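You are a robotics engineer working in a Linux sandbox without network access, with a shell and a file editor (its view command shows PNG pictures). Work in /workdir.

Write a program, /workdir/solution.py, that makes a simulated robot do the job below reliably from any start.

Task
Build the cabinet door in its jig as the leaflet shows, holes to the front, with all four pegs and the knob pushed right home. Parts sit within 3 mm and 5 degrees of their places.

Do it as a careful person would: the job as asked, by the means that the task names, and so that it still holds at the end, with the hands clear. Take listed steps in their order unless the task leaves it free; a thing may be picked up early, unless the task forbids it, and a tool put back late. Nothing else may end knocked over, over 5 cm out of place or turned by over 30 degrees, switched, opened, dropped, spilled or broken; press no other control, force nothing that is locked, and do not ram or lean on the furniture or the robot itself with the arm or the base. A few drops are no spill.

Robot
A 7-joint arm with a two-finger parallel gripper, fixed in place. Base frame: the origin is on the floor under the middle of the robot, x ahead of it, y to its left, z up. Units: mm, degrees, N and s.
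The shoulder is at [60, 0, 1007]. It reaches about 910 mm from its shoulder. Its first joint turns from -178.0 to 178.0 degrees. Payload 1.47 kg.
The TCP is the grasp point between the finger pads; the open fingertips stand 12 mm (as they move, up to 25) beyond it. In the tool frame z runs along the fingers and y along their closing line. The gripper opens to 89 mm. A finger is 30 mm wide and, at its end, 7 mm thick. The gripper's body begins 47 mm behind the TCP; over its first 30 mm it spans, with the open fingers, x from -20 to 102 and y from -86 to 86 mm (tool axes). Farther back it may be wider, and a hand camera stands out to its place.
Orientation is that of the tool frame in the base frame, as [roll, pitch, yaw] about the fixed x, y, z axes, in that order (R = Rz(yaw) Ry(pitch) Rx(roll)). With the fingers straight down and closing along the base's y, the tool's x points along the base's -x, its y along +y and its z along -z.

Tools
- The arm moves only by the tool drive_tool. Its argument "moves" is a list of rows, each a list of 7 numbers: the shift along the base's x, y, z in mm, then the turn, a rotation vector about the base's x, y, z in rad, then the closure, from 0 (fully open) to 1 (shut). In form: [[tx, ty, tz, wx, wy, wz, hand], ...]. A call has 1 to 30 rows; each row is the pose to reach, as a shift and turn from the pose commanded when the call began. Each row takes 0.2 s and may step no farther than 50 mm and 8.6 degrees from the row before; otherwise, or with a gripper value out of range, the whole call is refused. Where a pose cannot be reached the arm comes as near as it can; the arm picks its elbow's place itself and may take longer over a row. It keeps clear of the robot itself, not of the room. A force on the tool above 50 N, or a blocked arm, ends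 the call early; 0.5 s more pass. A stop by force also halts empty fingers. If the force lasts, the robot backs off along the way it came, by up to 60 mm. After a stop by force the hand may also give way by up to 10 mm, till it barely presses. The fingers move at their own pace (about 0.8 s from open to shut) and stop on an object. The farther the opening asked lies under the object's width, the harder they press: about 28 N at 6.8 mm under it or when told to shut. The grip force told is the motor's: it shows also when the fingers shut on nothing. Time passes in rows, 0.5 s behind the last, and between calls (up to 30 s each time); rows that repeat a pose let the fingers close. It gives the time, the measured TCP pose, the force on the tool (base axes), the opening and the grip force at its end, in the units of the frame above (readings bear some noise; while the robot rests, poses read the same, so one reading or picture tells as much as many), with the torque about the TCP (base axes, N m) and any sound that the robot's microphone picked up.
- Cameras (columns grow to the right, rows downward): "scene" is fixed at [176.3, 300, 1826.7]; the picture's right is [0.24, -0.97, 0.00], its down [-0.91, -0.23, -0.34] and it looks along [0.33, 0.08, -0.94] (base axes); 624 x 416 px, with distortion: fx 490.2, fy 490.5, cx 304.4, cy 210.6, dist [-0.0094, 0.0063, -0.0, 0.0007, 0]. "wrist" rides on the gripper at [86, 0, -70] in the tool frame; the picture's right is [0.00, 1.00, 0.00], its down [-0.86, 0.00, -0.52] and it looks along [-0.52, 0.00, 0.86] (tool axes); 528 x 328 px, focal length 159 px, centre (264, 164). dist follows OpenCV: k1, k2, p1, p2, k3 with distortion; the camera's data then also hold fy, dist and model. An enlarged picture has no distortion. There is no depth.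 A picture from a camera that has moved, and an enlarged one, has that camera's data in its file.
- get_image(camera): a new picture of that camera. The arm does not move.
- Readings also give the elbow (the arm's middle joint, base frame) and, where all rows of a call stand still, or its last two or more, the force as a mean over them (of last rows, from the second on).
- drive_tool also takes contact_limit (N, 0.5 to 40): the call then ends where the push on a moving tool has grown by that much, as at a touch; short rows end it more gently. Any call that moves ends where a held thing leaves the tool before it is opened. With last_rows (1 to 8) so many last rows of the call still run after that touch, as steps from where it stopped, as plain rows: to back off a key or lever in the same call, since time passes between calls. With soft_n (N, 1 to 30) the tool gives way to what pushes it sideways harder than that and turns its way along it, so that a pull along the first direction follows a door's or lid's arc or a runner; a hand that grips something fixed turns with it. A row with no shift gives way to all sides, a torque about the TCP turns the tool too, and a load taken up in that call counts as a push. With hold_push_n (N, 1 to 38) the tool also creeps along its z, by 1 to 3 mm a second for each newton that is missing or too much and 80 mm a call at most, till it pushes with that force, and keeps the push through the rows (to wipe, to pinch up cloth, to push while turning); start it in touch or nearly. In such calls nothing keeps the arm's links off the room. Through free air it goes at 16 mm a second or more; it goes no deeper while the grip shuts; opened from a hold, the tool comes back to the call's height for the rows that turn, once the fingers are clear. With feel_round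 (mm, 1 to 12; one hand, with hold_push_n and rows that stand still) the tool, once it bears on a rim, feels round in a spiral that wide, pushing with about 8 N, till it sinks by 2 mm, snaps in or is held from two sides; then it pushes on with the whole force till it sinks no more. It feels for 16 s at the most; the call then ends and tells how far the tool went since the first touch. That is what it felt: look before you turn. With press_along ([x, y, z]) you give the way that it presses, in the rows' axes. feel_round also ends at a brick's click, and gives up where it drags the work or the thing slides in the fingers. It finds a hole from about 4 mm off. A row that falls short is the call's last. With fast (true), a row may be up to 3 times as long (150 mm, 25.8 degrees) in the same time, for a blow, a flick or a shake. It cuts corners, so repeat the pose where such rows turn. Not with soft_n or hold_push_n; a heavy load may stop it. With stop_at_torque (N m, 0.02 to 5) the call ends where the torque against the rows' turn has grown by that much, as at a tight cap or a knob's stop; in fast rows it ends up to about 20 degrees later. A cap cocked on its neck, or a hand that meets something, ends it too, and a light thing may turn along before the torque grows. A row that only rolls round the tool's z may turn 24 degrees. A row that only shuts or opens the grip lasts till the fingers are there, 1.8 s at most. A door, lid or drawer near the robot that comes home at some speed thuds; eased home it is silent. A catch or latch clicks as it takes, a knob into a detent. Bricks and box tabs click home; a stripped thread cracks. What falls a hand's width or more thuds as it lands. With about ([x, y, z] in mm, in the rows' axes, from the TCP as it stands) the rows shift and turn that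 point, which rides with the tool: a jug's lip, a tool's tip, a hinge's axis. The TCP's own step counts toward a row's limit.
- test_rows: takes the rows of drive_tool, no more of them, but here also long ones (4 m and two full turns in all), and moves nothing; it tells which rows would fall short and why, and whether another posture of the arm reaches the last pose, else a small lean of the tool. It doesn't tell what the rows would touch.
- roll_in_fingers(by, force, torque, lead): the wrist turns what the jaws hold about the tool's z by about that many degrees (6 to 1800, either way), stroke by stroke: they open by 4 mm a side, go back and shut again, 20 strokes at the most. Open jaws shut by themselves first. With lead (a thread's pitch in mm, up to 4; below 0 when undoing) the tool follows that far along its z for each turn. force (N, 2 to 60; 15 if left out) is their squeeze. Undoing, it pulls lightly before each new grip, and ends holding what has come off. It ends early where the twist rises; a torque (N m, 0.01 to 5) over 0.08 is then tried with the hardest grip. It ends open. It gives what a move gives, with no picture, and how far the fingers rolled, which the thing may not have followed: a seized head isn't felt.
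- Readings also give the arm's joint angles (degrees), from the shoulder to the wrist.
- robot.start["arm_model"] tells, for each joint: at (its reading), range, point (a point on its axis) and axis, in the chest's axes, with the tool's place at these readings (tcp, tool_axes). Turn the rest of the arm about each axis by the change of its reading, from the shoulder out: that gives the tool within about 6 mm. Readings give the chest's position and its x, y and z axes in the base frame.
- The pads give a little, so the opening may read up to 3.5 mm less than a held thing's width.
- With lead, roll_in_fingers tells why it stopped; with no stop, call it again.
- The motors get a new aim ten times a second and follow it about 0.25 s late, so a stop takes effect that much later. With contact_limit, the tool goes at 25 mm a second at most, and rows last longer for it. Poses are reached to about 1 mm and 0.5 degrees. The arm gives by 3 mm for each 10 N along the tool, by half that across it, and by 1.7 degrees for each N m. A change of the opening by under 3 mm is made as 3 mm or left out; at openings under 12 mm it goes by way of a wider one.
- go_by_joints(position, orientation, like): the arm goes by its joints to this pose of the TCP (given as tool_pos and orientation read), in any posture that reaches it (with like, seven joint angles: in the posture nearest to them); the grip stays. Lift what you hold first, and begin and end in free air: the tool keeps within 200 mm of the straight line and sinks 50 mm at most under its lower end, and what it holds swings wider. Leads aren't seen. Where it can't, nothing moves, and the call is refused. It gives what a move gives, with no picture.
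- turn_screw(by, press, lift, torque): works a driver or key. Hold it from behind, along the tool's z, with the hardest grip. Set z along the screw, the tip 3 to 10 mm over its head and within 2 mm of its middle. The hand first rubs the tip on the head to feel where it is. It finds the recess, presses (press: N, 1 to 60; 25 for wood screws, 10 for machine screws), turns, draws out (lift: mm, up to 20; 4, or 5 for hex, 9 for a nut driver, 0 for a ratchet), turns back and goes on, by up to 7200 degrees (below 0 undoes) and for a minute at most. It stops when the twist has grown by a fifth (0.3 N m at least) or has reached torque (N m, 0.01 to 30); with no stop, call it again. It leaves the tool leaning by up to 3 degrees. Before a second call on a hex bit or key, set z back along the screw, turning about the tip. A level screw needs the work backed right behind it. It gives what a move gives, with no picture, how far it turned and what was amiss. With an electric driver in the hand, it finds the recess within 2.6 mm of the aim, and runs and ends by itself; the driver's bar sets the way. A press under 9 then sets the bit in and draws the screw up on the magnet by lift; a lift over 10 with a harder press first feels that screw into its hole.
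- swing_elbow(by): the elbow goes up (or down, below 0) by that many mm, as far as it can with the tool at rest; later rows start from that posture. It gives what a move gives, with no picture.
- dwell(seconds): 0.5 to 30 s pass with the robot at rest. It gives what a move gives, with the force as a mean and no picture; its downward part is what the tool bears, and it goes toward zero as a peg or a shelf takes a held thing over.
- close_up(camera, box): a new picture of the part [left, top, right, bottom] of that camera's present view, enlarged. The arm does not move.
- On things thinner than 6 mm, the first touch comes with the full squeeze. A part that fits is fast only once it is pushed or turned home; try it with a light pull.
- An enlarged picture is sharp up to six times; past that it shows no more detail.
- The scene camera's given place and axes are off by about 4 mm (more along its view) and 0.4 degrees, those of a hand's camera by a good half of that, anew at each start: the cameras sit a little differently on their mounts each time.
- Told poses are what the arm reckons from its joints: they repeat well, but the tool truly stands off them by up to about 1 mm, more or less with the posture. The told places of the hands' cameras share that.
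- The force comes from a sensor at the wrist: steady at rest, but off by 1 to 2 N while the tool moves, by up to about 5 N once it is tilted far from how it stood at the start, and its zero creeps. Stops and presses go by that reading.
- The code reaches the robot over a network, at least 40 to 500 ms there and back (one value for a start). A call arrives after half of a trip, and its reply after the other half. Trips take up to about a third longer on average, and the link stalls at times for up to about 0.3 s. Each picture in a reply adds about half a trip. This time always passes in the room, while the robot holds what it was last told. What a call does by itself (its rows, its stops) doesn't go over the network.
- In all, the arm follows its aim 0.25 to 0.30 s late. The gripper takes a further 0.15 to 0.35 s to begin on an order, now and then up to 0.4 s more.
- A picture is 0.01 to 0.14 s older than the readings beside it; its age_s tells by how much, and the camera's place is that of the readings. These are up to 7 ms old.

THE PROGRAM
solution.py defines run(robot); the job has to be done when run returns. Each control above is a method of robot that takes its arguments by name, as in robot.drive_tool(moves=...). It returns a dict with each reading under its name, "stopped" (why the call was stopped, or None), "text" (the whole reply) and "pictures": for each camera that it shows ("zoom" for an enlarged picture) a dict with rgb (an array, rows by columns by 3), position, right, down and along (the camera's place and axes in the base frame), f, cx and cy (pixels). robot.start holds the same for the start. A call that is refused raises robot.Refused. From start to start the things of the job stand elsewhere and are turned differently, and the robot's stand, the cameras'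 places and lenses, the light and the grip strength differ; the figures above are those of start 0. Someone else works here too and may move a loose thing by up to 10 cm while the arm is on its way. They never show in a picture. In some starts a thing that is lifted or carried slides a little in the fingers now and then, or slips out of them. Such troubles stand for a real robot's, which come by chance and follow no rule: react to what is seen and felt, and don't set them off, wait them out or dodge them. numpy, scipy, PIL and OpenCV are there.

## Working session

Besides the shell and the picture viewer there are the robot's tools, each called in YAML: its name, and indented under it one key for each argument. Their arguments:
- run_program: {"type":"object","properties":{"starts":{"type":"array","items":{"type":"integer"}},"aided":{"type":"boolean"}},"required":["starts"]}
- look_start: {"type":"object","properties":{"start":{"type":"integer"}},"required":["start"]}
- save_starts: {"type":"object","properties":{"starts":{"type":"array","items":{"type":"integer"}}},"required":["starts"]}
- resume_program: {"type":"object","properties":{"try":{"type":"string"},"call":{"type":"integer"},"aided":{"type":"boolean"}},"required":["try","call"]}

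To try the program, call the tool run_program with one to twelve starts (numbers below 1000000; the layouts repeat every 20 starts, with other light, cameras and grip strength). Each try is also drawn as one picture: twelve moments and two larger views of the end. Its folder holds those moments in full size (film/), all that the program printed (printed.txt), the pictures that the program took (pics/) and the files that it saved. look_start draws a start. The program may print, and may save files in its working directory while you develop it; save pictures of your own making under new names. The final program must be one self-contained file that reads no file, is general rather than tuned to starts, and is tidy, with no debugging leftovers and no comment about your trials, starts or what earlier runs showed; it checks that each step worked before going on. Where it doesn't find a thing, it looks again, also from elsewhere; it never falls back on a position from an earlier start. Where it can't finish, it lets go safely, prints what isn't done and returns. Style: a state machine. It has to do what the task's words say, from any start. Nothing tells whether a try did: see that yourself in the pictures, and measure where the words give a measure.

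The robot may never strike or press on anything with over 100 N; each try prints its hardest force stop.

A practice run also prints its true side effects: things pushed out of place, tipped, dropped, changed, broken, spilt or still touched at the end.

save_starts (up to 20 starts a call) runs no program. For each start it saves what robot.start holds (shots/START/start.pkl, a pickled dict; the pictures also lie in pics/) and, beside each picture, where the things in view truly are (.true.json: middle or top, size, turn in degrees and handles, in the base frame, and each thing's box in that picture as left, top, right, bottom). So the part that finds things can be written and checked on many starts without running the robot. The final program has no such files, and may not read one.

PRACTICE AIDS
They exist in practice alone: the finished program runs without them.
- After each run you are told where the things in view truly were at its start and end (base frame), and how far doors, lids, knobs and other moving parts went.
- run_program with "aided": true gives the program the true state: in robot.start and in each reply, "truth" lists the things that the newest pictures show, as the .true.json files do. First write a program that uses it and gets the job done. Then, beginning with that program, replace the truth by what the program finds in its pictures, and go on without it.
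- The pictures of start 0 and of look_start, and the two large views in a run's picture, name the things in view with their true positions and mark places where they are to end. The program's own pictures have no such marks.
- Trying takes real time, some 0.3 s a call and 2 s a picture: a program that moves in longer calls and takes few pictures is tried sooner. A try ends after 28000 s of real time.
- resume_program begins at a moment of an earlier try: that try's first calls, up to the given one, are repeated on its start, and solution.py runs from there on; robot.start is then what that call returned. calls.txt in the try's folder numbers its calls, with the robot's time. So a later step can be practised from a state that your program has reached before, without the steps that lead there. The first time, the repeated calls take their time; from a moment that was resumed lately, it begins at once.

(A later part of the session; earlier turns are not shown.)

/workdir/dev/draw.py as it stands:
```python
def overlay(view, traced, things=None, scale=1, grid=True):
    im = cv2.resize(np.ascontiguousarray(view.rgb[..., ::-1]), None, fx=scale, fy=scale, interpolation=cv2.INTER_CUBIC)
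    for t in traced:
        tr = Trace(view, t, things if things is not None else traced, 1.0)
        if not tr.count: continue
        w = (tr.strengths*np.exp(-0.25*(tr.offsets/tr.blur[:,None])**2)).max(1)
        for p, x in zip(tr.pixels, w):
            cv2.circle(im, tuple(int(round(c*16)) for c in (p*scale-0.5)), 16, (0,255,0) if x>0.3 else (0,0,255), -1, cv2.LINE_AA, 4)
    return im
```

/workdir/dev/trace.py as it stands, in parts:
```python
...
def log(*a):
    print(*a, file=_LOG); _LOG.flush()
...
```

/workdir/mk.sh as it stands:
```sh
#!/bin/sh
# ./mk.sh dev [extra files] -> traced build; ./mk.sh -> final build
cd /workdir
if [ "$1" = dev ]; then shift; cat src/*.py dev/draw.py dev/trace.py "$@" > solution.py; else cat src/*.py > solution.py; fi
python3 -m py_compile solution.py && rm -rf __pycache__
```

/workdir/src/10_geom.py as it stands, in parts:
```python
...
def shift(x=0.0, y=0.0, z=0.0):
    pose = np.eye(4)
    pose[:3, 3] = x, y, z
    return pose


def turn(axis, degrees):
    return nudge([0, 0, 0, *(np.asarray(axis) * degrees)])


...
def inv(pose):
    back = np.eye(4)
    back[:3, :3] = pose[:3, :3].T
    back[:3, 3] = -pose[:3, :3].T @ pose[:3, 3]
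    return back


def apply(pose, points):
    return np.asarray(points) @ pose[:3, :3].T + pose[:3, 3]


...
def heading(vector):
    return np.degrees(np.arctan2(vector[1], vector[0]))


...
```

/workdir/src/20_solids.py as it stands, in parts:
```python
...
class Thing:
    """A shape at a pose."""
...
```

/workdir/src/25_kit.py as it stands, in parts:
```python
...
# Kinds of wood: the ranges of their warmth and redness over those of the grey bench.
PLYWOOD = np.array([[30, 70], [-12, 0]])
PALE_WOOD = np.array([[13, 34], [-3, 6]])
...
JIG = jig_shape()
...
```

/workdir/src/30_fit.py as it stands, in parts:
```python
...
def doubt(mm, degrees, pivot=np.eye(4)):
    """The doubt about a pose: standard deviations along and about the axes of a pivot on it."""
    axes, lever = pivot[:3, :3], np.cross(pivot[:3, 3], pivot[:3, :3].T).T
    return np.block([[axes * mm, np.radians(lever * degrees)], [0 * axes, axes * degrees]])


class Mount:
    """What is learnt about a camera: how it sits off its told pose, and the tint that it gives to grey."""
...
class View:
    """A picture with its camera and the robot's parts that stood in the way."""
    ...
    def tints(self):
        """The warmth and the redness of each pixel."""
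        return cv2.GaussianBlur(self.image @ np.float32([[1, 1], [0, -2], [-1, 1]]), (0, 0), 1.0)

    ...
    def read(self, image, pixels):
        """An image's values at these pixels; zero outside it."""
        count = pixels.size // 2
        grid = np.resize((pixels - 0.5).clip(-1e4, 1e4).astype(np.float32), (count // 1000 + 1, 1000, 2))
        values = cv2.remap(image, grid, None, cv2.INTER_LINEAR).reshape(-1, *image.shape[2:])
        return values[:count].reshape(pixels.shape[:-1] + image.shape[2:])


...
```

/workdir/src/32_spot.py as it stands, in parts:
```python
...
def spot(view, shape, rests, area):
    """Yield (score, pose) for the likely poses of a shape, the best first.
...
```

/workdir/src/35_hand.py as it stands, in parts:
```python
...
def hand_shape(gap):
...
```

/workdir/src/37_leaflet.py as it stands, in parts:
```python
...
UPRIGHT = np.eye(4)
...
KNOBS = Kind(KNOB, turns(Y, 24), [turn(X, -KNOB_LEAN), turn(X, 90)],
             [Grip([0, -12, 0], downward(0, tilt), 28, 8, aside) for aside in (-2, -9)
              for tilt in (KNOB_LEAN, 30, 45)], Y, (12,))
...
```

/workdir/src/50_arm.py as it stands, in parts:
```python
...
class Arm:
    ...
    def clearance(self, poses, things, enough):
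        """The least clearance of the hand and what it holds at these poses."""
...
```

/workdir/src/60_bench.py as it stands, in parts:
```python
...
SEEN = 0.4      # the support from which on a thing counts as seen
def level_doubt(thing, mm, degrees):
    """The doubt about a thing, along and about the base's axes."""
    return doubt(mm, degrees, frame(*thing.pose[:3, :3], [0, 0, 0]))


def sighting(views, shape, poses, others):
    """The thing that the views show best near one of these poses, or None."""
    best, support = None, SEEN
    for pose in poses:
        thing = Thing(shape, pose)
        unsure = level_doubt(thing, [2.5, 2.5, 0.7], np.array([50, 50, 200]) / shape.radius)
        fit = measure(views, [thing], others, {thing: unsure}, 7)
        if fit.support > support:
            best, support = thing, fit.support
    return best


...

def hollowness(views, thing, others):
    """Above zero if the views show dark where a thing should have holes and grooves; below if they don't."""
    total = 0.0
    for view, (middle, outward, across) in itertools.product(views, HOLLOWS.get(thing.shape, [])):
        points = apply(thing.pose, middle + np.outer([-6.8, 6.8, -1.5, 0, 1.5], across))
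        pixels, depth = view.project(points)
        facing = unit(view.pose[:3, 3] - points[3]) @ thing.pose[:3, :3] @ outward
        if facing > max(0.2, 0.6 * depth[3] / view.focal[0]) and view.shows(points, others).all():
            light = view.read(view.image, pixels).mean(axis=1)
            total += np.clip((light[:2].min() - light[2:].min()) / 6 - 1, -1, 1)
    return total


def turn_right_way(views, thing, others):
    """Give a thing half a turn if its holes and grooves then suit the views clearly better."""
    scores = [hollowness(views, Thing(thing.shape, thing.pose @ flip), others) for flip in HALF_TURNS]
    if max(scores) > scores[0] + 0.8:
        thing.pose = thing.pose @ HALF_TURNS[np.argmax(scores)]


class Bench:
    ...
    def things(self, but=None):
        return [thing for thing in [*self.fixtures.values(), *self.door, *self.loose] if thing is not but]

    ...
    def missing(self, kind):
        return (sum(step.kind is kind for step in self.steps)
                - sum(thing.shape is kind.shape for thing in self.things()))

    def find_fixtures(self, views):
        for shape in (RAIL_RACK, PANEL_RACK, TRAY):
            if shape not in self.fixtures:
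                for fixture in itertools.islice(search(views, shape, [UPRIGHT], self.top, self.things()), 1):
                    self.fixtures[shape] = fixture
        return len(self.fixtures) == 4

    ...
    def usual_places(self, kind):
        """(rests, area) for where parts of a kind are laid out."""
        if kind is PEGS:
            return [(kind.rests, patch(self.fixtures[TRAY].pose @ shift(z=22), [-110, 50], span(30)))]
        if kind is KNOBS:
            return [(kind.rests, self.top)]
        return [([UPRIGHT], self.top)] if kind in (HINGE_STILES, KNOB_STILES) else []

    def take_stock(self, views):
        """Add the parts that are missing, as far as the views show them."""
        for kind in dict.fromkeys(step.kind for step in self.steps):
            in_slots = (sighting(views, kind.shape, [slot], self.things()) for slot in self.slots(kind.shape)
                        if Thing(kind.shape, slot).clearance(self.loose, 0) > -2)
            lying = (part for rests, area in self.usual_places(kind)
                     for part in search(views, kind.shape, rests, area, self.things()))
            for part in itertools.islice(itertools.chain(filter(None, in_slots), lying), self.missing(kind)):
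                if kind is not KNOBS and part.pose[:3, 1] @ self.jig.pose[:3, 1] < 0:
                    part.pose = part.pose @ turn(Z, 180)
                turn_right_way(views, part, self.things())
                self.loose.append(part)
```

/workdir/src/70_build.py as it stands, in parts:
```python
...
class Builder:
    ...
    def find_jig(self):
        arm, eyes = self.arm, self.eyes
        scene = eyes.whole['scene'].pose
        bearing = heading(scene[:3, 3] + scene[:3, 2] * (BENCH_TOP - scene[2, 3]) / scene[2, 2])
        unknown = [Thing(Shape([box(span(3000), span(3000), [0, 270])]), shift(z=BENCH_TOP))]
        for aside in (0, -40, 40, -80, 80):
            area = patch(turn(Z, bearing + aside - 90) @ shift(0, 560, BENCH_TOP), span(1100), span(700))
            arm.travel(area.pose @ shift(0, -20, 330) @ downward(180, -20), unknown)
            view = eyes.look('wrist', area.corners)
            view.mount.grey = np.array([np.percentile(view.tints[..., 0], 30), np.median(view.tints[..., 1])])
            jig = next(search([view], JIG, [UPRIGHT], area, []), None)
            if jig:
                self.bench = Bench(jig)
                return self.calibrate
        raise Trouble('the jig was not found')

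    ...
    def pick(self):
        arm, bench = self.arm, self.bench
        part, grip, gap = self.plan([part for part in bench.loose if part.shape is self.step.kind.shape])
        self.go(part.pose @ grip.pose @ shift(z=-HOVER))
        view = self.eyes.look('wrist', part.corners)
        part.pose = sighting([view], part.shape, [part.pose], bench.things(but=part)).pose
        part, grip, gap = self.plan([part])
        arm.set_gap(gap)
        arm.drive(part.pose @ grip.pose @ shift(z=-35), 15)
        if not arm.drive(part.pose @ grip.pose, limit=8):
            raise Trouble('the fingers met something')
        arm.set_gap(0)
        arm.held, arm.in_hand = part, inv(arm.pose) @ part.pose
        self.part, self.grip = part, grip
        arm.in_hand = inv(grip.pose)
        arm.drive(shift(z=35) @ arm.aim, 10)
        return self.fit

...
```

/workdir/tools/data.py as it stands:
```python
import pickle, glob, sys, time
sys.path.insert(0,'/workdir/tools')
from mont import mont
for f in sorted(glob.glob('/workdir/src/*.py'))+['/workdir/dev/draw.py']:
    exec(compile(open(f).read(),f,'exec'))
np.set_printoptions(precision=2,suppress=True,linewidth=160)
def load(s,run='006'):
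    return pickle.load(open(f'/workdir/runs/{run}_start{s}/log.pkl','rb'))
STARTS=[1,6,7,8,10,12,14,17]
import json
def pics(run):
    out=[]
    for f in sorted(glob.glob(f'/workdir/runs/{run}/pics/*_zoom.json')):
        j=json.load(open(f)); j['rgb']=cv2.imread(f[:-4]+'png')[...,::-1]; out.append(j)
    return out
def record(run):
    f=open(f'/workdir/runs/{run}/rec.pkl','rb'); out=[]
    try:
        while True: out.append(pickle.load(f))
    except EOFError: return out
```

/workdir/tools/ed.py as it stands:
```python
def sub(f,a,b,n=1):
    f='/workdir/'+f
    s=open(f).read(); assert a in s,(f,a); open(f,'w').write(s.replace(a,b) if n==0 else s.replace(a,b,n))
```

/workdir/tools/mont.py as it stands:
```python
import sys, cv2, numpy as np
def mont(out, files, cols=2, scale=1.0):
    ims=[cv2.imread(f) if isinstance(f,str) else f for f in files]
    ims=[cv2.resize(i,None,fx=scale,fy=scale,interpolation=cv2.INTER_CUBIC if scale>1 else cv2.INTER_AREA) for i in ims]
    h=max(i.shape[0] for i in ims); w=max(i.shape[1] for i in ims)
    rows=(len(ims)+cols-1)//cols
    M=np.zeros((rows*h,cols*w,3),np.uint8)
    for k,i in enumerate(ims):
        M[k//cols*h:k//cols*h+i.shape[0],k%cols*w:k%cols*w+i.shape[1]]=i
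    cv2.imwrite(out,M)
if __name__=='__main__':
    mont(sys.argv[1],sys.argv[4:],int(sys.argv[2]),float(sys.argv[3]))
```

View /workdir/v/a.png

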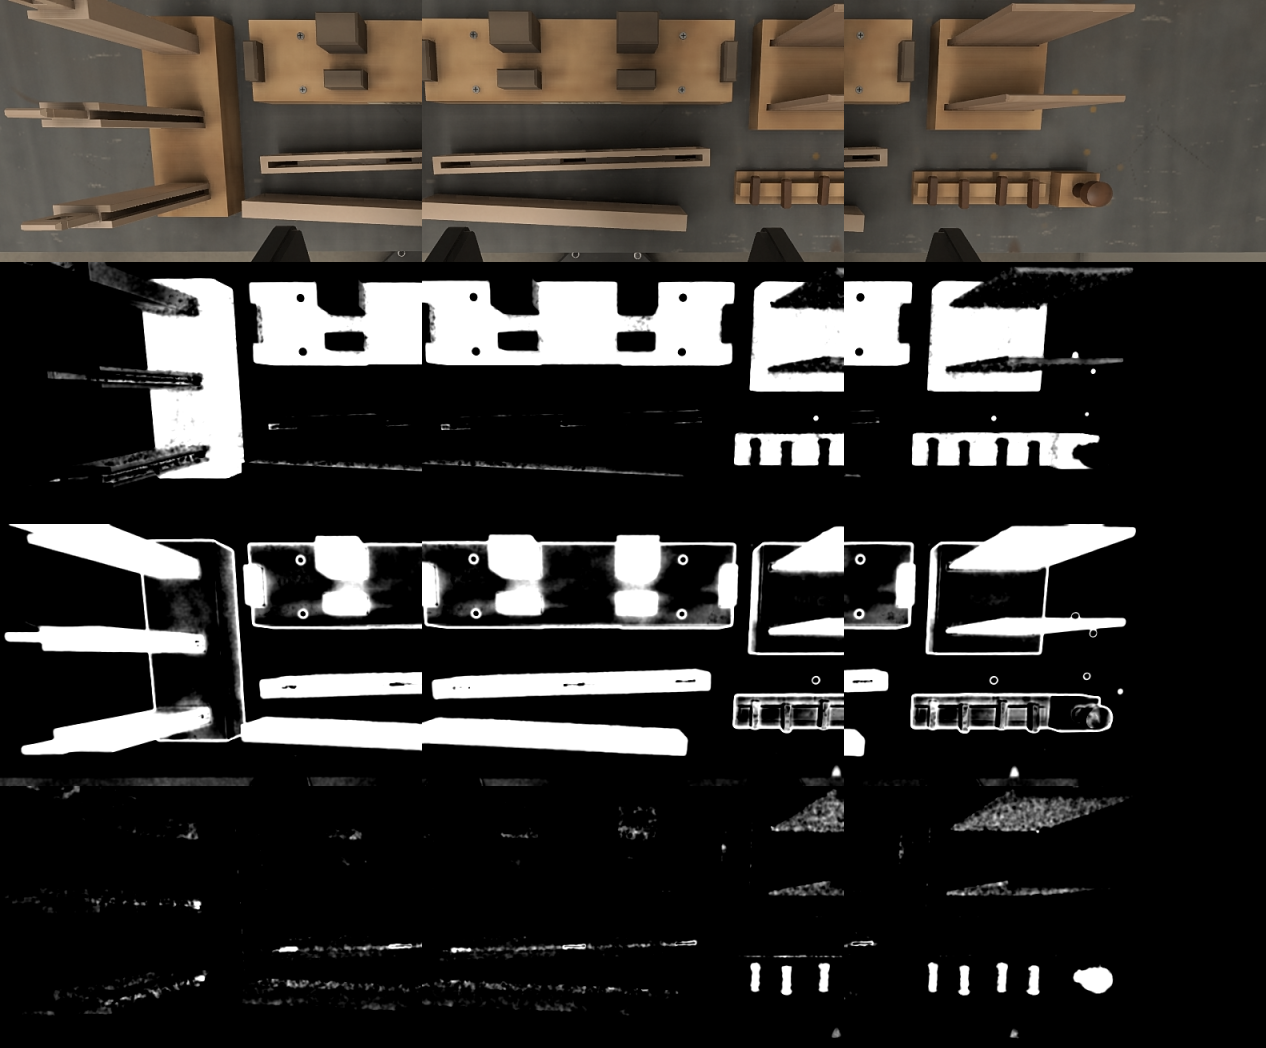

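```bash
cd /workdir && python3 - <<'EOF'
exec(open('tools/ed.py').read())
sub('src/25_kit.py','[[30, 70], [-12, 0]]','[[25, 70], [-12, 20]]')
EOF
cat > tools/test_survey.py <<'EOF'
exec(open('/workdir/tools/data.py').read())
NAMES={id(v):k for k,v in list(globals().items()) if isinstance(v,Shape)}
_m=measure; last={}
def measure(views,traced,*a):
    f=_m(views,traced,*a); traced[0].sup=f.support; return f
for s in map(int,sys.argv[1:]):
    m=Mount()
    if s==0:
        V=[View(p,m) for p in pics('010_start0')]; J=turn(Z,-45)@shift(0,685,740); cal=V[1:7]; over=V[7:10]; T=[]
    else:
        d=load(s); J=d['J']; T=d['truth']
        V=[View(e['pic'],m,[Thing(hand_shape(89),e['tool'])]) for e in d['log']]
        cal=[v for v,e in zip(V,d['log']) if e['name']=='jig']; over=V[1:4]
    v=V[0]; m.grey=np.array([np.percentile(v.tints[...,0],30),np.median(v.tints[...,1])])
    jig=Thing(JIG,J); t=time.time()
    measure(cal,[jig],[],{jig:doubt([3,3,.7],[0,0,.6]),m:doubt([2,2,3],.3)},10)
    b=Bench(jig); ok=b.find_fixtures(over)
    if ok: b.take_stock(over)
    print(s,ok,len(b.loose),'%.0fs'%(time.time()-t))
    print('   ',' | '.join('%s %.2f %s e%.0f'%(NAMES[id(t.shape)][:7],t.sup,np.r_[apply(inv(J),t.place)[:2],heading((inv(J)@t.pose)[:3,0])].round().astype(int),min([99]+[np.linalg.norm(t.place-x['centre']) for x in T]) if t in b.loose else 0) for t in b.things()))
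EOF
(python3 tools/test_survey.py 0 1 6 7 8 > /tmp/o1 & python3 tools/test_survey.py 10 12 14 17 > /tmp/o2; wait; cat /tmp/o1 /tmp/o2) 2>&1 | sed 's/  */ /g'
```

```text
0 True 10 14s
 JIG 0.66 [0 0 0] e0 | RAIL_RA 0.73 [-245 -59 0] e0 | PANEL_R 0.77 [ 261 -10 -180] e0 | TRAY 0.52 [ 291 -140 0] e0 | HINGE_S 0.75 [ -8 -104 2] e99 | END_RAI 0.64 [-245 -140 0] e99 | END_RAI 0.50 [-245 21 -180] e99 | MIDDLE_ 0.59 [-245 -60 0] e99 | PANEL 0.65 [260 -45 0] e99 | PANEL 0.63 [260 25 0] e99 | KNOB_ST 0.66 [ -32 -166 -3] e99 | PEG 0.72 [ 238 -143 2] e99 | PEG 0.74 [ 318 -143 3] e99 | KNOB 0.45 [ 374 -140 0] e99
1 True 11 15s
 JIG 0.65 [0 0 0] e0 | RAIL_RA 0.71 [-246 -61 0] e0 | PANEL_R 0.67 [ 260 -9 -180] e0 | TRAY 0.60 [ 291 -139 0] e0 | HINGE_S 0.60 [ -12 -102 -1] e1 | END_RAI 0.63 [-246 -141 1] e1 | END_RAI 0.51 [-246 19 -179] e2 | MIDDLE_ 0.56 [-246 -61 1] e1 | PANEL 0.68 [259 -44 0] e1 | PANEL 0.76 [258 26 0] e2 | KNOB_ST 0.79 [ 12 -171 0] e1 | PEG 0.65 [ 241 -139 0] e2 | PEG 0.63 [ 281 -139 1] e1 | PEG 0.63 [ 321 -139 1] e1 | KNOB 0.59 [ 432 -119 -7] e2
6 True 10 16s
 JIG 0.66 [0 0 0] e0 | RAIL_RA 0.73 [-246 -59 180] e0 | PANEL_R 0.75 [260 -11 90] e0 | TRAY 0.59 [ 289 -141 0] e0 | HINGE_S 0.77 [ 4 -75 1] e0 | END_RAI 0.75 [-245 22 180] e2 | END_RAI 0.60 [-246 -139 0] e1 | MIDDLE_ 0.59 [-246 -59 0] e1 | PANEL 0.61 [259 -46 0] e1 | PANEL 0.74 [259 24 0] e2 | KNOB_ST 0.84 [ -10 -161 -13] e0 | PEG 0.66 [ 319 -141 0] e1 | PEG 0.67 [ 245 -143 1] e1 | KNOB 0.48 [ 395 -172 108] e2
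7 True 9 15s
 JIG 0.61 [0 1 0] e0 | RAIL_RA 0.69 [-245 -58 180] e0 | PANEL_R 0.64 [260 -11 180] e0 | TRAY 0.56 [ 290 -140 0] e0 | HINGE_S 0.61 [ 34 -83 2] e2 | END_RAI 0.65 [-245 22 -180] e1 | END_RAI 0.57 [-246 -139 0] e1 | MIDDLE_ 0.55 [-245 -58 1] e2 | PANEL 0.62 [259 -45 -1] e2 | PANEL 0.56 [259 24 0] e2 | KNOB_ST 0.68 [ 6 -137 3] e2 | PEG 0.60 [ 242 -140 4] e1 | KNOB 0.56 [ 462 -137 -44] e2
8 True 12 14s
 JIG 0.66 [0 1 0] e0 | RAIL_RA 0.73 [-245 -60 -180] e0 | PANEL_R 0.76 [ 260 -9 -180] e0 | TRAY 0.53 [ 291 -139 0] e0 | HINGE_S 0.71 [ -2 -95 -7] e1 | END_RAI 0.71 [-246 20 -180] e1 | END_RAI 0.59 [-245 -141 1] e2 | MIDDLE_ 0.60 [-245 -60 0] e1 | PANEL 0.59 [259 -44 0] e1 | PANEL 0.62 [259 26 0] e2 | KNOB_ST 0.80 [ -20 -162 3] e1 | PEG 0.66 [ 321 -138 0] e2 | PEG 0.67 [ 223 -137 -4] e2 | PEG 0.64 [ 194 -136 0] e1 | PEG 0.63 [ 269 -137 4] e1 | KNOB 0.47 [ 374 -138 0] e2
10 True 10 15s
 JIG 0.60 [1 0 0] e0 | RAIL_RA 0.71 [-245 -59 180] e0 | PANEL_R 0.67 [261 -11 90] e0 | TRAY 0.53 [ 290 -141 0] e0 | HINGE_S 0.59 [ 7 -66 0] e1 | END_RAI 0.70 [-245 22 -180] e2 | END_RAI 0.52 [-246 -139 0] e2 | MIDDLE_ 0.55 [-245 -58 0] e2 | PANEL 0.61 [259 -46 0] e1 | PANEL 0.72 [260 24 0] e2 | KNOB_ST 0.78 [ -16 -163 -3] e1 | PEG 0.68 [ 331 -145 -1] e2 | PEG 0.64 [ 261 -142 -9] e1 | KNOB 0.47 [ 444 -147 31] e1
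12 True 11 15s
 JIG 0.66 [0 0 0] e0 | RAIL_RA 0.76 [-245 -61 0] e0 | PANEL_R 0.70 [260 -10 0] e0 | TRAY 0.59 [ 290 -140 0] e0 | HINGE_S 0.77 [ -9 -76 4] e1 | END_RAI 0.65 [-246 -141 0] e1 | END_RAI 0.51 [-246 19 -180] e1 | MIDDLE_ 0.65 [-246 -61 1] e1 | PANEL 0.75 [259 25 0] e1 | PANEL 0.62 [259 -45 0] e1 | KNOB_ST 0.81 [ 3 -184 -3] e1 | PEG 0.70 [ 199 -142 -3] e1 | PEG 0.67 [ 322 -139 2] e1 | PEG 0.65 [ 240 -140 0] e1 | KNOB 0.51 [ 458 -135 -6] e1
14 True 9 14s
 JIG 0.65 [0 0 0] e0 | RAIL_RA 0.75 [-245 -59 0] e0 | PANEL_R 0.72 [261 -10 0] e0 | TRAY 0.59 [ 291 -140 0] e0 | HINGE_S 0.73 [-16 -81 5] e2 | END_RAI 0.62 [-245 -140 0] e1 | END_RAI 0.52 [-245 21 -180] e1 | MIDDLE_ 0.56 [-245 -60 1] e1 | PANEL 0.76 [260 24 0] e1 | PANEL 0.66 [260 -45 0] e1 | KNOB_ST 0.82 [ 10 -150 3] e2 | PEG 0.68 [ 228 -144 0] e1 | KNOB 0.56 [ 414 -135 161] e1
17 True 10 15s
 JIG 0.66 [0 0 0] e0 | RAIL_RA 0.73 [-245 -60 180] e0 | PANEL_R 0.72 [260 -11 90] e0 | TRAY 0.59 [ 290 -141 0] e0 | HINGE_S 0.73 [-25 -78 -5] e1 | END_RAI 0.69 [-245 20 -180] e1 | END_RAI 0.58 [-246 -140 0] e1 | MIDDLE_ 0.58 [-246 -60 0] e1 | PANEL 0.64 [259 -46 0] e1 | PANEL 0.58 [259 23 0] e2 | KNOB_ST 0.82 [ 10 -148 -7] e1 | PEG 0.66 [ 280 -141 1] e1 | PEG 0.65 [ 240 -141 0] e1 | KNOB 0.47 [ 407 -160 -13] e1
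```

```bash
cd /workdir && python3 - <<'EOF'
exec(open('tools/ed.py').read())
s=open('src/60_bench.py').read()
a=s.index('def sighting'); b=s.index('def hollowness')
s=s[:a]+'''def sightings(views, shape, poses, others):
    """The things that the views show near these poses, the clearest first."""
    rated, found = [], []
    for pose in poses:
        thing = Thing(shape, pose)
        unsure = level_doubt(thing, [2.5, 2.5, 0.7], np.array([50, 50, 200]) / shape.radius)
        rated.append((measure(views, [thing], others, {thing: unsure}, 7).support, thing))
    for support, thing in sorted(rated, key=lambda entry: -entry[0]):
        if support > SEEN and thing.clearance(found, 0) > -2:
            found.append(thing)
    return found


def search(views, shape, rests, area, others, count=1):
    """Up to `count` things of a shape that lie on an area, the clearest first."""
    spots = [entry for view in views for entry in itertools.islice(spot(view, shape, rests, area), 60)]
    vacant = (pose for _, pose in sorted(spots, key=lambda entry: -entry[0])
              if Thing(shape, pose).clearance(others, 0) > -2.5)
    found = sightings(views, shape, itertools.islice(vacant, 3 + 4 * count), others)
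    return [thing for thing in found if thing.clearance(others, 0) > -2.5][:count]


'''+s[b:]
open('src/60_bench.py','w').write(s)
sub('src/60_bench.py','itertools.islice(search(views, shape, [UPRIGHT], self.top, self.things()), 1)','search(views, shape, [UPRIGHT], self.top, self.things())')
s=open('src/60_bench.py').read()
a=s.index('    def take_stock')
s=s[:a]+'''    def take_stock(self, views):
        """Add the parts that are missing, as far as the views show them."""
        def add(parts):
            for part in parts[:self.missing(kind)]:
                if kind is not KNOBS and part.pose[:3, 1] @ self.jig.pose[:3, 1] < 0:
                    part.pose = part.pose @ turn(Z, 180)
                turn_right_way(views, part, self.things())
                self.loose.append(part)

        for kind in dict.fromkeys(step.kind for step in self.steps):
            slots = [slot for slot in self.slots(kind.shape)
                     if self.missing(kind) and Thing(kind.shape, slot).clearance(self.loose, 0) > -2]
            add(sightings(views, kind.shape, slots, self.things()))
            for rests, area in self.usual_places(kind):
                if self.missing(kind):
                    add(search(views, kind.shape, rests, area, self.things(), self.missing(kind)))


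'''
open('src/60_bench.py','w').write(s)
sub('src/70_build.py','''            jig = next(search([view], JIG, [UPRIGHT], area, []), None)
            if jig:
''','''            for jig in search([view], JIG, [UPRIGHT], area, []):
''')
sub('src/70_build.py','sighting([view], part.shape, [part.pose], bench.things(but=part)).pose','sightings([view], part.shape, [part.pose], bench.things(but=part))[0].pose')
EOF
./mk.sh dev; (python3 tools/test_survey.py 0 1 6 7 8 > /tmp/o1 & python3 tools/test_survey.py 10 12 14 17 > /tmp/o2; wait; cat /tmp/o1 /tmp/o2) 2>&1 | grep -v JIG; grep -oh ' e[0-9]*' /tmp/o1 /tmp/o2 | sort | uniq -c
```

```text
0 True 12 14s
1 True 12 15s
6 True 12 16s
7 True 12 14s
8 True 12 14s
10 True 12 15s
12 True 12 15s
14 True 12 14s
17 True 12 15s
     38  e0
     66  e1
     28  e2
     12  e99
```

run_program:
  starts: [0]
  aided: true

```text
start 0: the program crashed; ended at 56 s after 26 calls; force stops 0; side effects: none; picture: runs/011_start0/film.png
truly, at the start (base frame, mm): hinge stile middle [404.0, 416.0, 762.0], turned -43.0 degrees; knob stile middle [344.0, 390.0, 762.0], turned -48.0 degrees; end rail middle [212.0, 559.0, 829.0], turned -45.0 degrees; middle rail middle [269.0, 615.0, 829.0], turned -45.0 degrees; end rail middle [325.0, 672.0, 829.0], turned 135.0 degrees; door panel middle [636.0, 269.0, 808.0], turned -45.0 degrees; door panel middle [686.0, 318.0, 808.0], turned -45.0 degrees; square peg middle [527.0, 244.0, 766.0], turned -45.0 degrees; square peg middle [550.0, 215.0, 766.0], turned -43.0 degrees; square peg middle [583.0, 187.0, 766.0], turned -45.0 degrees; square peg middle [607.0, 159.0, 766.0], turned -42.0 degrees; wooden knob middle [649.0, 122.0, 772.0], turned -45.0 degrees
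truly, at the end (base frame, mm): hinge stile middle [431.0, 430.0, 749.0], turned -46.0 degrees; knob stile middle [344.0, 390.0, 762.0], turned -48.0 degrees; end rail middle [212.0, 559.0, 829.0], turned -45.0 degrees; middle rail middle [269.0, 615.0, 829.0], turned -45.0 degrees; end rail middle [325.0, 672.0, 829.0], turned 135.0 degrees; door panel middle [636.0, 269.0, 808.0], turned -45.0 degrees; door panel middle [686.0, 318.0, 808.0], turned -45.0 degrees; square peg middle [527.0, 244.0, 766.0], turned -45.0 degrees; square peg middle [550.0, 215.0, 766.0], turned -43.0 degrees; square peg middle [583.0, 187.0, 766.0], turned -45.0 degrees; square peg middle [607.0, 159.0, 766.0], turned -42.0 degrees; wooden knob middle [649.0, 122.0, 772.0], turned -45.0 degrees; leaflet middle [871.0, 444.0, 873.0], turned -51.0 degrees
Traceback (most recent call last):
  File "solution.py", line 1155, in run
    state = state()
  File "solution.py", line 1229, in g
    try: return f(self, *a, **k)
                ~^^^^^^^^^^^^^^^
  File "solution.py", line 1135, in fit
    self.go(self.before_seat(kind.mouths[0] + 7) @ shift(y=-50) @ self.grip.pose)
    ~~~~~~~^^^^^^^^^^^^^^^^^^^^^^^^^^^^^^^^^^^^^^^^^^^^^^^^^^^^^^^^^^^^^^^^^^^^^^
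  File "solution.py", line 1010, in go
    self.arm.travel(pose, self.bench.obstacles(but=self.arm.held))
    ~~~~~~~~~~~~~~~^^^^^^^^^^^^^^^^^^^^^^^^^^^^^^^^^^^^^^^^^^^^^^^
  File "solution.py", line 841, in travel
    self.swing(ends[1], last)
    ~~~~~~~~~~^^^^^^^^^^^^^^^
  File "solution.py", line 792, in swing
    self._arrive(self.call('go_by_joints', position=goal[:3, 3].tolist(), orientation=angles.tolist(),
    ~~~~~~~~~~~~^^^^^^^^^^^^^^^^^^^^^^^^^^^^^^^^^^^^^^^^^^^^^^^^^^^^^^^^^^^^^^^^^^^^^^^^^^^^^^^^^^^^^^
  File "solution.py", line 768, in _arrive
    raise Trouble(reply['stopped'] or 'a pose is out of reach')
<run_path>.Trouble: the held thing left the tool; the commanded pose is now the measured one
```

```bash
cd /workdir && grep -v TRUE runs/011_start0/log.txt | cut -c1-220 | tail -14
```

```text
   #13 t21 go_by  -> [  40.  -119.9  300.4] F [-0.1  0.4 -0.1] gap 88.7 
   #17 t40 go_by  -> [ 329.9 -140.5  300.5] F [-0.2  0.2 -0.2] gap 88.7 
  M002 survey sup 0.63 n 1228 cam [-1.41  4.    0.17]
== pick hinge stile cpu 16
   #19 t43 go_by  -> [  -6.9 -104.9  108. ] F [-0.1  0.1  0.1] gap 88.7 
  M003 sightings sup 0.79 n 106 HINGE_STILE at [  -8.4 -104.7   22.9] d [-0.2  -0.02  0.29] [-0.    0.05 -0.02]
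   #21 t47 drive n1 [0. 0. 0.] r0.0  -> [  -8.3 -105.3  107.9] F [ 0.1 -0.1 -0.1] gap 35.3 
   #22 t49 drive n2 [ -0.17   0.1  -24.71] r0.1  -> [  -8.2 -105.2   83.6] F [-0.1 -0.  -0.1] gap 35.3 
   #23 t51 drive n2 [ -0.07   0.16 -35.  ] r0.0 {'contact_limit': 8.0} -> [  -8.8 -104.2   48.3] F [-0.2  0.1 -0.1] gap 35.3 
   #24 t53 drive n1 [0. 0. 0.] r0.0  -> [  -8.7 -104.1   48.6] F [-0.1 -0.5  0.5] gap 18.7 
   #25 t54 drive n4 [ 0.  0. 35.] r0.0  -> [  -8.1 -105.4   83.3] F [-0.4 -0.1 -1.6] gap 18.7 
== fit hinge stile cpu 17
   #26 t56 go_by  -> [  0.8 -49.9 135.7] F [-0.2 -0.2 -0.6] gap 0.0 stopped: the held thing left the tool; the commanded pose is now the measured one
!! TROUBLE the held thing left the tool; the commanded pose is now the measured one
```

run_program:
  starts: [8]
  aided: true

```text
start 8: the program crashed; ended at 576 s after 298 calls; force stops 0; side effects: none; picture: runs/012_start8/film.png
truly, at the start (base frame, mm): hinge stile middle [380.0, 312.0, 762.0], turned -53.0 degrees; knob stile middle [320.0, 278.0, 762.0], turned -42.0 degrees; end rail middle [177.0, 453.0, 829.0], turned -45.0 degrees; middle rail middle [233.0, 509.0, 829.0], turned -45.0 degrees; end rail middle [290.0, 566.0, 829.0], turned 135.0 degrees; door panel middle [601.0, 163.0, 808.0], turned -45.0 degrees; door panel middle [650.0, 212.0, 808.0], turned -45.0 degrees; square peg middle [489.0, 145.0, 766.0], turned -46.0 degrees; square peg middle [508.0, 124.0, 766.0], turned -49.0 degrees; square peg middle [541.0, 91.0, 766.0], turned -41.0 degrees; square peg middle [576.0, 53.0, 766.0], turned -45.0 degrees; wooden knob middle [614.0, 16.0, 772.0], turned -45.0 degrees
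truly, at the end (base frame, mm): hinge stile middle [448.0, 378.0, 802.0], turned -45.0 degrees; knob stile middle [448.0, 379.0, 957.0], turned -45.0 degrees; end rail middle [358.0, 469.0, 880.0], turned -45.0 degrees; middle rail middle [448.0, 378.0, 880.0], turned -45.0 degrees; end rail middle [538.0, 289.0, 880.0], turned 135.0 degrees; door panel middle [404.0, 423.0, 879.0], turned -45.0 degrees; door panel middle [493.0, 334.0, 879.0], turned -45.0 degrees; square peg middle [531.0, 281.0, 950.0], turned -45.0 degrees; square peg middle [350.0, 461.0, 810.0], turned 135.0 degrees; square peg middle [531.0, 281.0, 810.0], turned 134.0 degrees; square peg middle [350.0, 461.0, 950.0], turned -45.0 degrees; wooden knob middle [614.0, 16.0, 772.0], turned -45.0 degrees; leaflet middle [872.0, 359.0, 873.0], turned -43.0 degrees
Traceback (most recent call last):
  File "solution.py", line 1155, in run
    state = state()
  File "solution.py", line 1229, in g
    try: return f(self, *a, **k)
                ~^^^^^^^^^^^^^^^
  File "solution.py", line 1099, in pick
    self.go(part.pose @ grip.pose @ shift(z=-HOVER))
    ~~~~~~~^^^^^^^^^^^^^^^^^^^^^^^^^^^^^^^^^^^^^^^^^
  File "solution.py", line 1010, in go
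    self.arm.travel(pose, self.bench.obstacles(but=self.arm.held))
    ~~~~~~~~~~~~~~~^^^^^^^^^^^^^^^^^^^^^^^^^^^^^^^^^^^^^^^^^^^^^^^
  File "solution.py", line 838, in travel
    raise Trouble('there is no free way')
<run_path>.Trouble: there is no free way
```

```bash
cd /workdir && grep -v TRUE runs/012_start8/log.txt | grep -E "==|M0|touch|click|sound|limit': (14|30)|!!" | sed "s/{'contact_limit': /L/; s/  */ /g; s/\[ /[/g" | cut -c1-190
```

```text
== find_jig cpu 0
== calibrate cpu 2
 M001 calibrate sup 0.65 n 1633 JIG at [-0. 0. 0.] d [-1.24 1.3 -0.32] [0. 0. 0.02] | cam [-1.37 0.99 2.68]
== survey cpu 3
 M002 survey sup 0.67 n 1024 cam [-2.69 11.3 8. ]
== pick hinge stile cpu 16
 M003 sightings sup 0.76 n 108 HINGE_STILE at [-1.2 -95.3 22.9] d [0.34 -0.41 0.3 ] [0. -0. 0.01]
== fit hinge stile cpu 17
 M004 align sup 0.62 n 502 HINGE_STILE at [-0.2 0.1 109. ] d [0.39 0.29 -0.27] [-0.15 0.07 -0.06] | cam [0.27 0.21 0.18] | cam [0.48 -0.36 1.59]
 #31 t66 drive n3 [0. -0. -50.] r0.0 L6.0} -> [-0.3 -0.3 88.2] F [-0.1 -1.3 1.1] gap 18.8 stopped in row 3: touch 
 #32 t68 drive n12 [0. 0. -22.] r0.0 L14.0} -> [-0.3 -0.5 88.1] F [0.1 -1.3 0.6] gap 18.8 stopped in row 6: touch 
 #33 t72 drive n11 [0. 0. -21.9] r0.0 L30.0} -> [-0.3 -0.1 77.4] F [-0.2 -11. 19. ] gap 18.8 
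== pick left rail cpu 17
 M005 sightings sup 0.80 n 158 END_RAIL at [-244.5 -140.9 89.2] d [0.82 -0.96 0.28] [-0.1 0.13 -0.44]
== fit left rail cpu 18
 M006 align sup 0.70 n 394 END_RAIL at [-127.3 0.4 175.4] d [0.53 0.41 0.06] [-0.03 0.02 -0.05] | cam [1.06 -0.05 -0.24] | cam [0.7 -0.68 0.36]
 #54 t110 drive n10 [-0. 0. -19.] r0.0 L14.0} -> [-128. 0.4 198.2] F [0.2 -0.5 0.5] gap 19.2 stopped in row 7: touch 
 #55 t114 drive n12 [-0. 0. -22.33] r0.0 L30.0} -> [-128.7 1.3 189.9] F [1.1 -5.8 19.5] gap 19.2 
== pick middle rail cpu 18
 M007 sightings sup 0.67 n 222 MIDDLE_RAIL at [-245.2 -60.6 89.3] d [0.2 -0.86 0.33] [-0.1 -0.03 0.08]
== fit middle rail cpu 18
 M008 align sup 0.69 n 415 MIDDLE_RAIL at [-1.4 0.4 170.9] d [-0.85 0.21 -4.01] [-0.06 0.69 0.01] | cam [0.19 -0.1 0.56] | cam [-0.65 0.08 0.39]
 M009 align sup 0.67 n 423 MIDDLE_RAIL at [-0.2 0.3 174.2] d [-0.09 -0.09 -0.84] [-0.09 -0.08 0.04] | cam [0.15 0.04 0.08] | cam [-0.59 0.02 0.62]
 #78 t152 drive n2 [0. -0. -38.] r0.0 L6.0} -> [0.2 0.3 203.5] F [0.1 -0.4 0.9] gap 18.8 stopped in row 2: touch 
 #79 t154 drive n12 [0. 0. -22.7] r0.0 L14.0} -> [0.1 0.7 203.4] F [-0.3 -0.3 0.7] gap 19.2 stopped in row 7: touch 
 #80 t158 drive n12 [0. 0. -22.6] r0.0 L30.0} -> [0.3 1.9 195.1] F [-0.8 -5.7 21. ] gap 19.2 
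== pick right rail cpu 19
 M010 sightings sup 0.71 n 169 END_RAIL at [-245.2 18.9 89.1] d [0.01 -1.55 -0.04] [0.07 -0.01 0.17]
== fit right rail cpu 19
 M011 align sup 0.65 n 304 END_RAIL at [128.3 -0.3 176.2] d [0.54 0.29 1.34] [-0.04 -0.08 -0.05] | cam [0.42 0.06 -0.04] | cam [0.31 0.36 -0.4 ]
 M012 align sup 0.63 n 313 END_RAIL at [128.1 -0.1 174.5] d [0.2 -0.31 -0.79] [-0.05 -0.02 -0.07] | cam [0.33 0.52 0.06] | cam [0.29 0.33 -0.32]
 #104 t200 drive n10 [-0. -0. -19.] r0.0 L14.0} -> [126.8 1.1 197.7] F [-0.5 -0.8 1.2] gap 19.2 stopped in row 7: touch 
 #105 t204 drive n12 [-0. -0. -22.32] r0.0 L30.0} -> [127.3 2. 190.3] F [-1.3 -4.5 20.6] gap 19.2 
== pick left panel cpu 19
 M013 sightings sup 0.78 n 80 PANEL at [259.4 -44.3 68.1] d [-0.17 0.6 -0.26] [0.09 0.12 -0.03]
== fit left panel cpu 20
 M014 align sup 0.59 n 571 PANEL at [-63.2 0.1 293.2] d [0.61 0.69 -0.41] [0.39 0.76 -0.19] | cam [-0.2 -0.14 -0.18] | cam [-1.47 0.84 -3.55]
 M015 align sup 0.48 n 570 PANEL at [-64.6 -0. 292.4] d [-0.5 0.47 -0.1 ] [0.2 0.06 -0.02] | cam [1.16 0.17 -0.06] | cam [-1.62 0.86 -3.74]
 M016 align sup 0.60 n 539 PANEL at [-63.7 -0.4 265.4] d [-0.06 -0.49 0.62] [-0.19 -0.12 0.05] | cam [0.57 0.23 -0.59] | cam [-1.26 0.73 -2.69]
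 #133 t259 drive n10 [0. 0. -19.] r0.0 L14.0} -> [-64.3 0.4 189.5] F [0.2 -0.5 1. ] gap 6.1 stopped in row 7: touch 
 #134 t262 drive n11 [0. 0. -21.] r0.0 L30.0} -> [-64.8 2. 183.7] F [1. -4.9 21.6] gap 6.1 
== pick right panel cpu 21
 M017 sightings sup 0.67 n 80 PANEL at [258.2 25.4 68.6] d [-1.25 0.56 0.14] [-0.48 0.56 -0.03]
== fit right panel cpu 22
 M018 align sup 0.50 n 552 PANEL at [65. 0.6 287. ] d [1.32 -0.03 -6. ] [-0.15 -0.02 -0.09] | cam [0.85 0. 0.38] | cam [1.11 -1.5 1.88]
 M019 align sup 0.51 n 568 PANEL at [64. -0.2 292. ] d [0.72 0.26 -0.45] [0.58 0.72 -0.08] | cam [0.06 -0.48 -0.56] | cam [1.45 -1.44 2.87]
 M020 align sup 0.50 n 580 PANEL at [63.2 -0.3 292.2] d [-0.09 -0.3 -0.47] [0.02 0.04 -0.09] | cam [0.21 -0.42 -0.69] | cam [1.54 -1.52 3.24]
 M021 align sup 0.52 n 528 PANEL at [63.3 -0.1 265.1] d [-0.03 0.01 -0.13] [0.02 0.03 -0.08] | cam [0.21 -0.62 -0.75] | cam [1.25 -1.38 1.97]
 #165 t316 drive n10 [-0. -0. -19.] r0.0 L14.0} -> [61.3 1.6 196.1] F [0.4 -0.2 1. ] gap 6.1 stopped in row 7: touch 
 #166 t319 drive n11 [0. -0. -20.47] r0.0 L30.0} -> [61. 2.6 191. ] F [0. -4.5 22.1] gap 6.1 
== pick knob stile cpu 22
 M022 sightings sup 0.82 n 55 KNOB_STILE at [-19.9 -162.1 22.8] d [0.26 -0.05 0.29] [0. -0.01 0. ]
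== fit knob stile cpu 23
 M023 align sup 0.51 n 357 KNOB_STILE at [0.8 0.2 248.9] d [0.9 -0.38 -3.48] [-0.13 0.24 -0.15] | cam [0. -0.22 0.16] | cam [0.79 -0.79 1.21]
 M024 align sup 0.49 n 376 KNOB_STILE at [0.2 0.9 252.9] d [0.36 0.14 0.26] [0.15 0.1 -0.02] | cam [-0.01 -0.17 -0. ] | cam [0.89 -0.93 1.51]
 #188 t357 drive n2 [-0. -0. -38.] r0.0 L6.0} -> [-1. 0.4 246.7] F [-0.4 -0.4 0.9] gap 18.8 stopped in row 2: touch 
 #189 t359 drive n12 [0. 0. -22.55] r0.0 L14.0} -> [-1.3 1.2 246.7] F [-0.1 -0.4 0.9] gap 18.8 stopped in row 7: touch 
 #190 t363 drive n12 [0. 0. -22.55] r0.0 L30.0} -> [-1.6 3.1 240. ] F [-0.1 -3.5 21.5] gap 19.2 
== pick lower left peg cpu 24
 M025 sightings sup 0.73 n 74 PEG at [222.4 -137.9 26. ] d [-0.45 0.13 0.44] [-0.08 0.73 -0.11]
== fit lower left peg cpu 24
 M026 align sup 0.59 n 480 PEG at [-126.2 -33. 69.7] d [0.79 0.68 -0.77] [0.21 0.01 -0.14] | cam [0.87 -0.02 -0.34] | cam [1.05 -0.48 0.4 ]
 M027 align sup 0.58 n 480 PEG at [-127.7 -33.1 69.7] d [0.02 -0.18 0.07] [-0.03 0.03 0.03] | cam [0.57 0.2 -0.21] | cam [0.73 -0.22 -0.64]
 #214 t409 drive n2 [0. 25. -0.] r0.0 L6.0} -> [-128.5 -46.9 86. ] F [-0.3 1.8 0.2] gap 8.0 stopped in row 2: touch 
 #215 t412 drive n16 [-0. 31.86 0. ] r0.0 L14.0} -> [-128.7 -35.3 86. ] F [0.1 -1.3 0.7] gap 8.0 stopped in row 11: touch 
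 #216 t415 drive n11 [0. 20.26 0. ] r0.0 L30.0} -> [-128. -33.3 85.3] F [0.4 -3.7 0.4] gap 8.0 stopped in row 10: touch 
== pick lower right peg cpu 25
 M028 sightings sup 0.81 n 74 PEG at [268.3 -137.6 26.2] d [-0.44 0.39 0.42] [0.23 0.4 -0.01]
== fit lower right peg cpu 26
 M029 align sup 0.60 n 398 PEG at [128.1 -33. 66.4] d [0.64 0.64 -3.33] [-3.56 -0. 0.04] | cam [0.8 -0.01 -0.24] | cam [0.49 0.13 1.69]
 M030 align sup 0.60 n 413 PEG at [127.1 -33.2 68.9] d [-0.05 0.26 -0.93] [-1.75 0.03 -0.02] | cam [0.48 -0.36 -0.3 ] | cam [0.43 0.16 1.52]
 M031 align sup 0.62 n 407 PEG at [127.8 -33.9 70. ] d [0.05 -0.04 0.26] [-0.19 0.05 0.1 ] | cam [0.41 0.63 -0.16] | cam [0.51 0.12 1.63]
 #243 t466 drive n1 [0. 25. 0.] r0.0 L6.0} -> [127.3 -48.1 86.1] F [0.4 2.8 -1. ] gap 8.0 stopped in row 1: touch 
 #244 t469 drive n16 [0. 30.93 0. ] r0.0 L14.0} -> [127.2 -36.6 86.2] F [0. -1.4 0.9] gap 8.0 stopped in row 11: touch 
 #245 t472 drive n10 [0. 19.47 0. ] r0.0 L30.0} -> [126.5 -33.9 85.1] F [0.1 -3. -0.1] gap 8.0 stopped in row 10: touch 
== pick upper left peg cpu 27
 M032 sightings sup 0.78 n 74 PEG at [319.9 -139.8 26.3] d [-0.66 0.04 0.36] [-0.25 0.3 -0.42]
== fit upper left peg cpu 28
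 M033 align sup 0.64 n 407 PEG at [-126.1 -32. 209.4] d [0.85 1.63 -1.2 ] [-0.04 -0.01 -0.1 ] | cam [1.03 0.89 -0.22] | cam [0.65 0.22 -0.62]
 M034 align sup 0.67 n 398 PEG at [-127.4 -33.7 210.8] d [0.53 0.26 1.19] [0.26 0.03 -0.02] | cam [1.12 0.62 -0.54] | cam [0.68 0.21 -0.63]
 M035 align sup 0.66 n 399 PEG at [-127.4 -33.7 209.7] d [-0.18 -0.12 -0.33] [0.03 0.03 0.18] | cam [1. 0.79 -0.4 ] | cam [0.71 0.2 -0.59]
 #270 t518 drive n10 [-0. 19. 0.] r0.0 L14.0} -> [-129.2 -25.6 227.6] F [-0.3 -6.4 2.9] gap 8.0 stopped in row 10: touch 
 #271 t520 drive n5 [-0. 9.33 -0. ] r0.0 L30.0} -> [-129.4 -21.3 227.5] F [0.8 -20.1 6.2] gap 8.0 
== pick upper right peg cpu 28
 M036 sightings sup 0.88 n 74 PEG at [193. -136.4 26. ] d [-0.87 0.28 0.55] [0.02 1.07 0.15]
== fit upper right peg cpu 30
 M037 align sup 0.54 n 480 PEG at [128.6 -33. 210.5] d [1.82 0.72 1.04] [0.14 -0.05 -0.07] | cam [1.53 0.16 -0.29] | cam [1.13 0.3 1.04]
 M038 align sup 0.55 n 479 PEG at [128. -33.8 209.6] d [0.14 -0.18 -0.31] [-0.18 -0.01 0.19] | cam [1.59 0.19 -0.27] | cam [1.15 0.33 0.97]
 #292 t562 drive n2 [0. 25. -0.] r0.0 L6.0} -> [125.3 -38.9 228. ] F [0. -0.3 1.9] gap 8.0 stopped in row 2: touch 
 #293 t566 drive n12 [0. 23.77 0. ] r0.0 L14.0} -> [126.1 -23.9 228.3] F [-0.8 -5.1 4.4] gap 8.0 stopped in row 12: touch 
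 #294 t568 drive n5 [-0. 8.85 0. ] r0.0 L30.0} -> [126.5 -20.3 228.4] F [-1.6 -19.3 7.4] gap 8.0 
== pick knob cpu 30
!! TROUBLE there is no free way
```

```bash
cd /workdir; ls -la --time-style=full-iso runs/012_start8/ | head -8; ls -la --time-style=full-iso runs/011_start0/ | head -4
```

```text
total 55056
drwxr-xr-x  4 agent agent     4096 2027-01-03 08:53:31.432365597 +0000 .
drwxr-xr-x 22 agent agent     4096 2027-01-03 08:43:29.260343588 +0000 ..
-rw-r--r--  1 agent agent     6583 1970-01-01 00:00:00.000000000 +0000 calls.txt
drwxr-xr-x  2 agent agent     4096 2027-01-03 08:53:31.400365596 +0000 film
-rw-r--r--  1 agent agent  1524243 1970-01-01 00:00:00.000000000 +0000 film.png
-rw-r--r--  1 agent agent    40115 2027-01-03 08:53:17.972365105 +0000 log.txt
-rw-r--r--  1 agent agent   169133 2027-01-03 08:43:42.556671349 +0000 m001.jpg
total 9172
drwxr-xr-x  4 agent agent    4096 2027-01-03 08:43:06.280342748 +0000 .
drwxr-xr-x 22 agent agent    4096 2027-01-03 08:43:29.260343588 +0000 ..
-rw-r--r--  1 agent agent     524 1970-01-01 00:00:00.000000000 +0000 calls.txt
```

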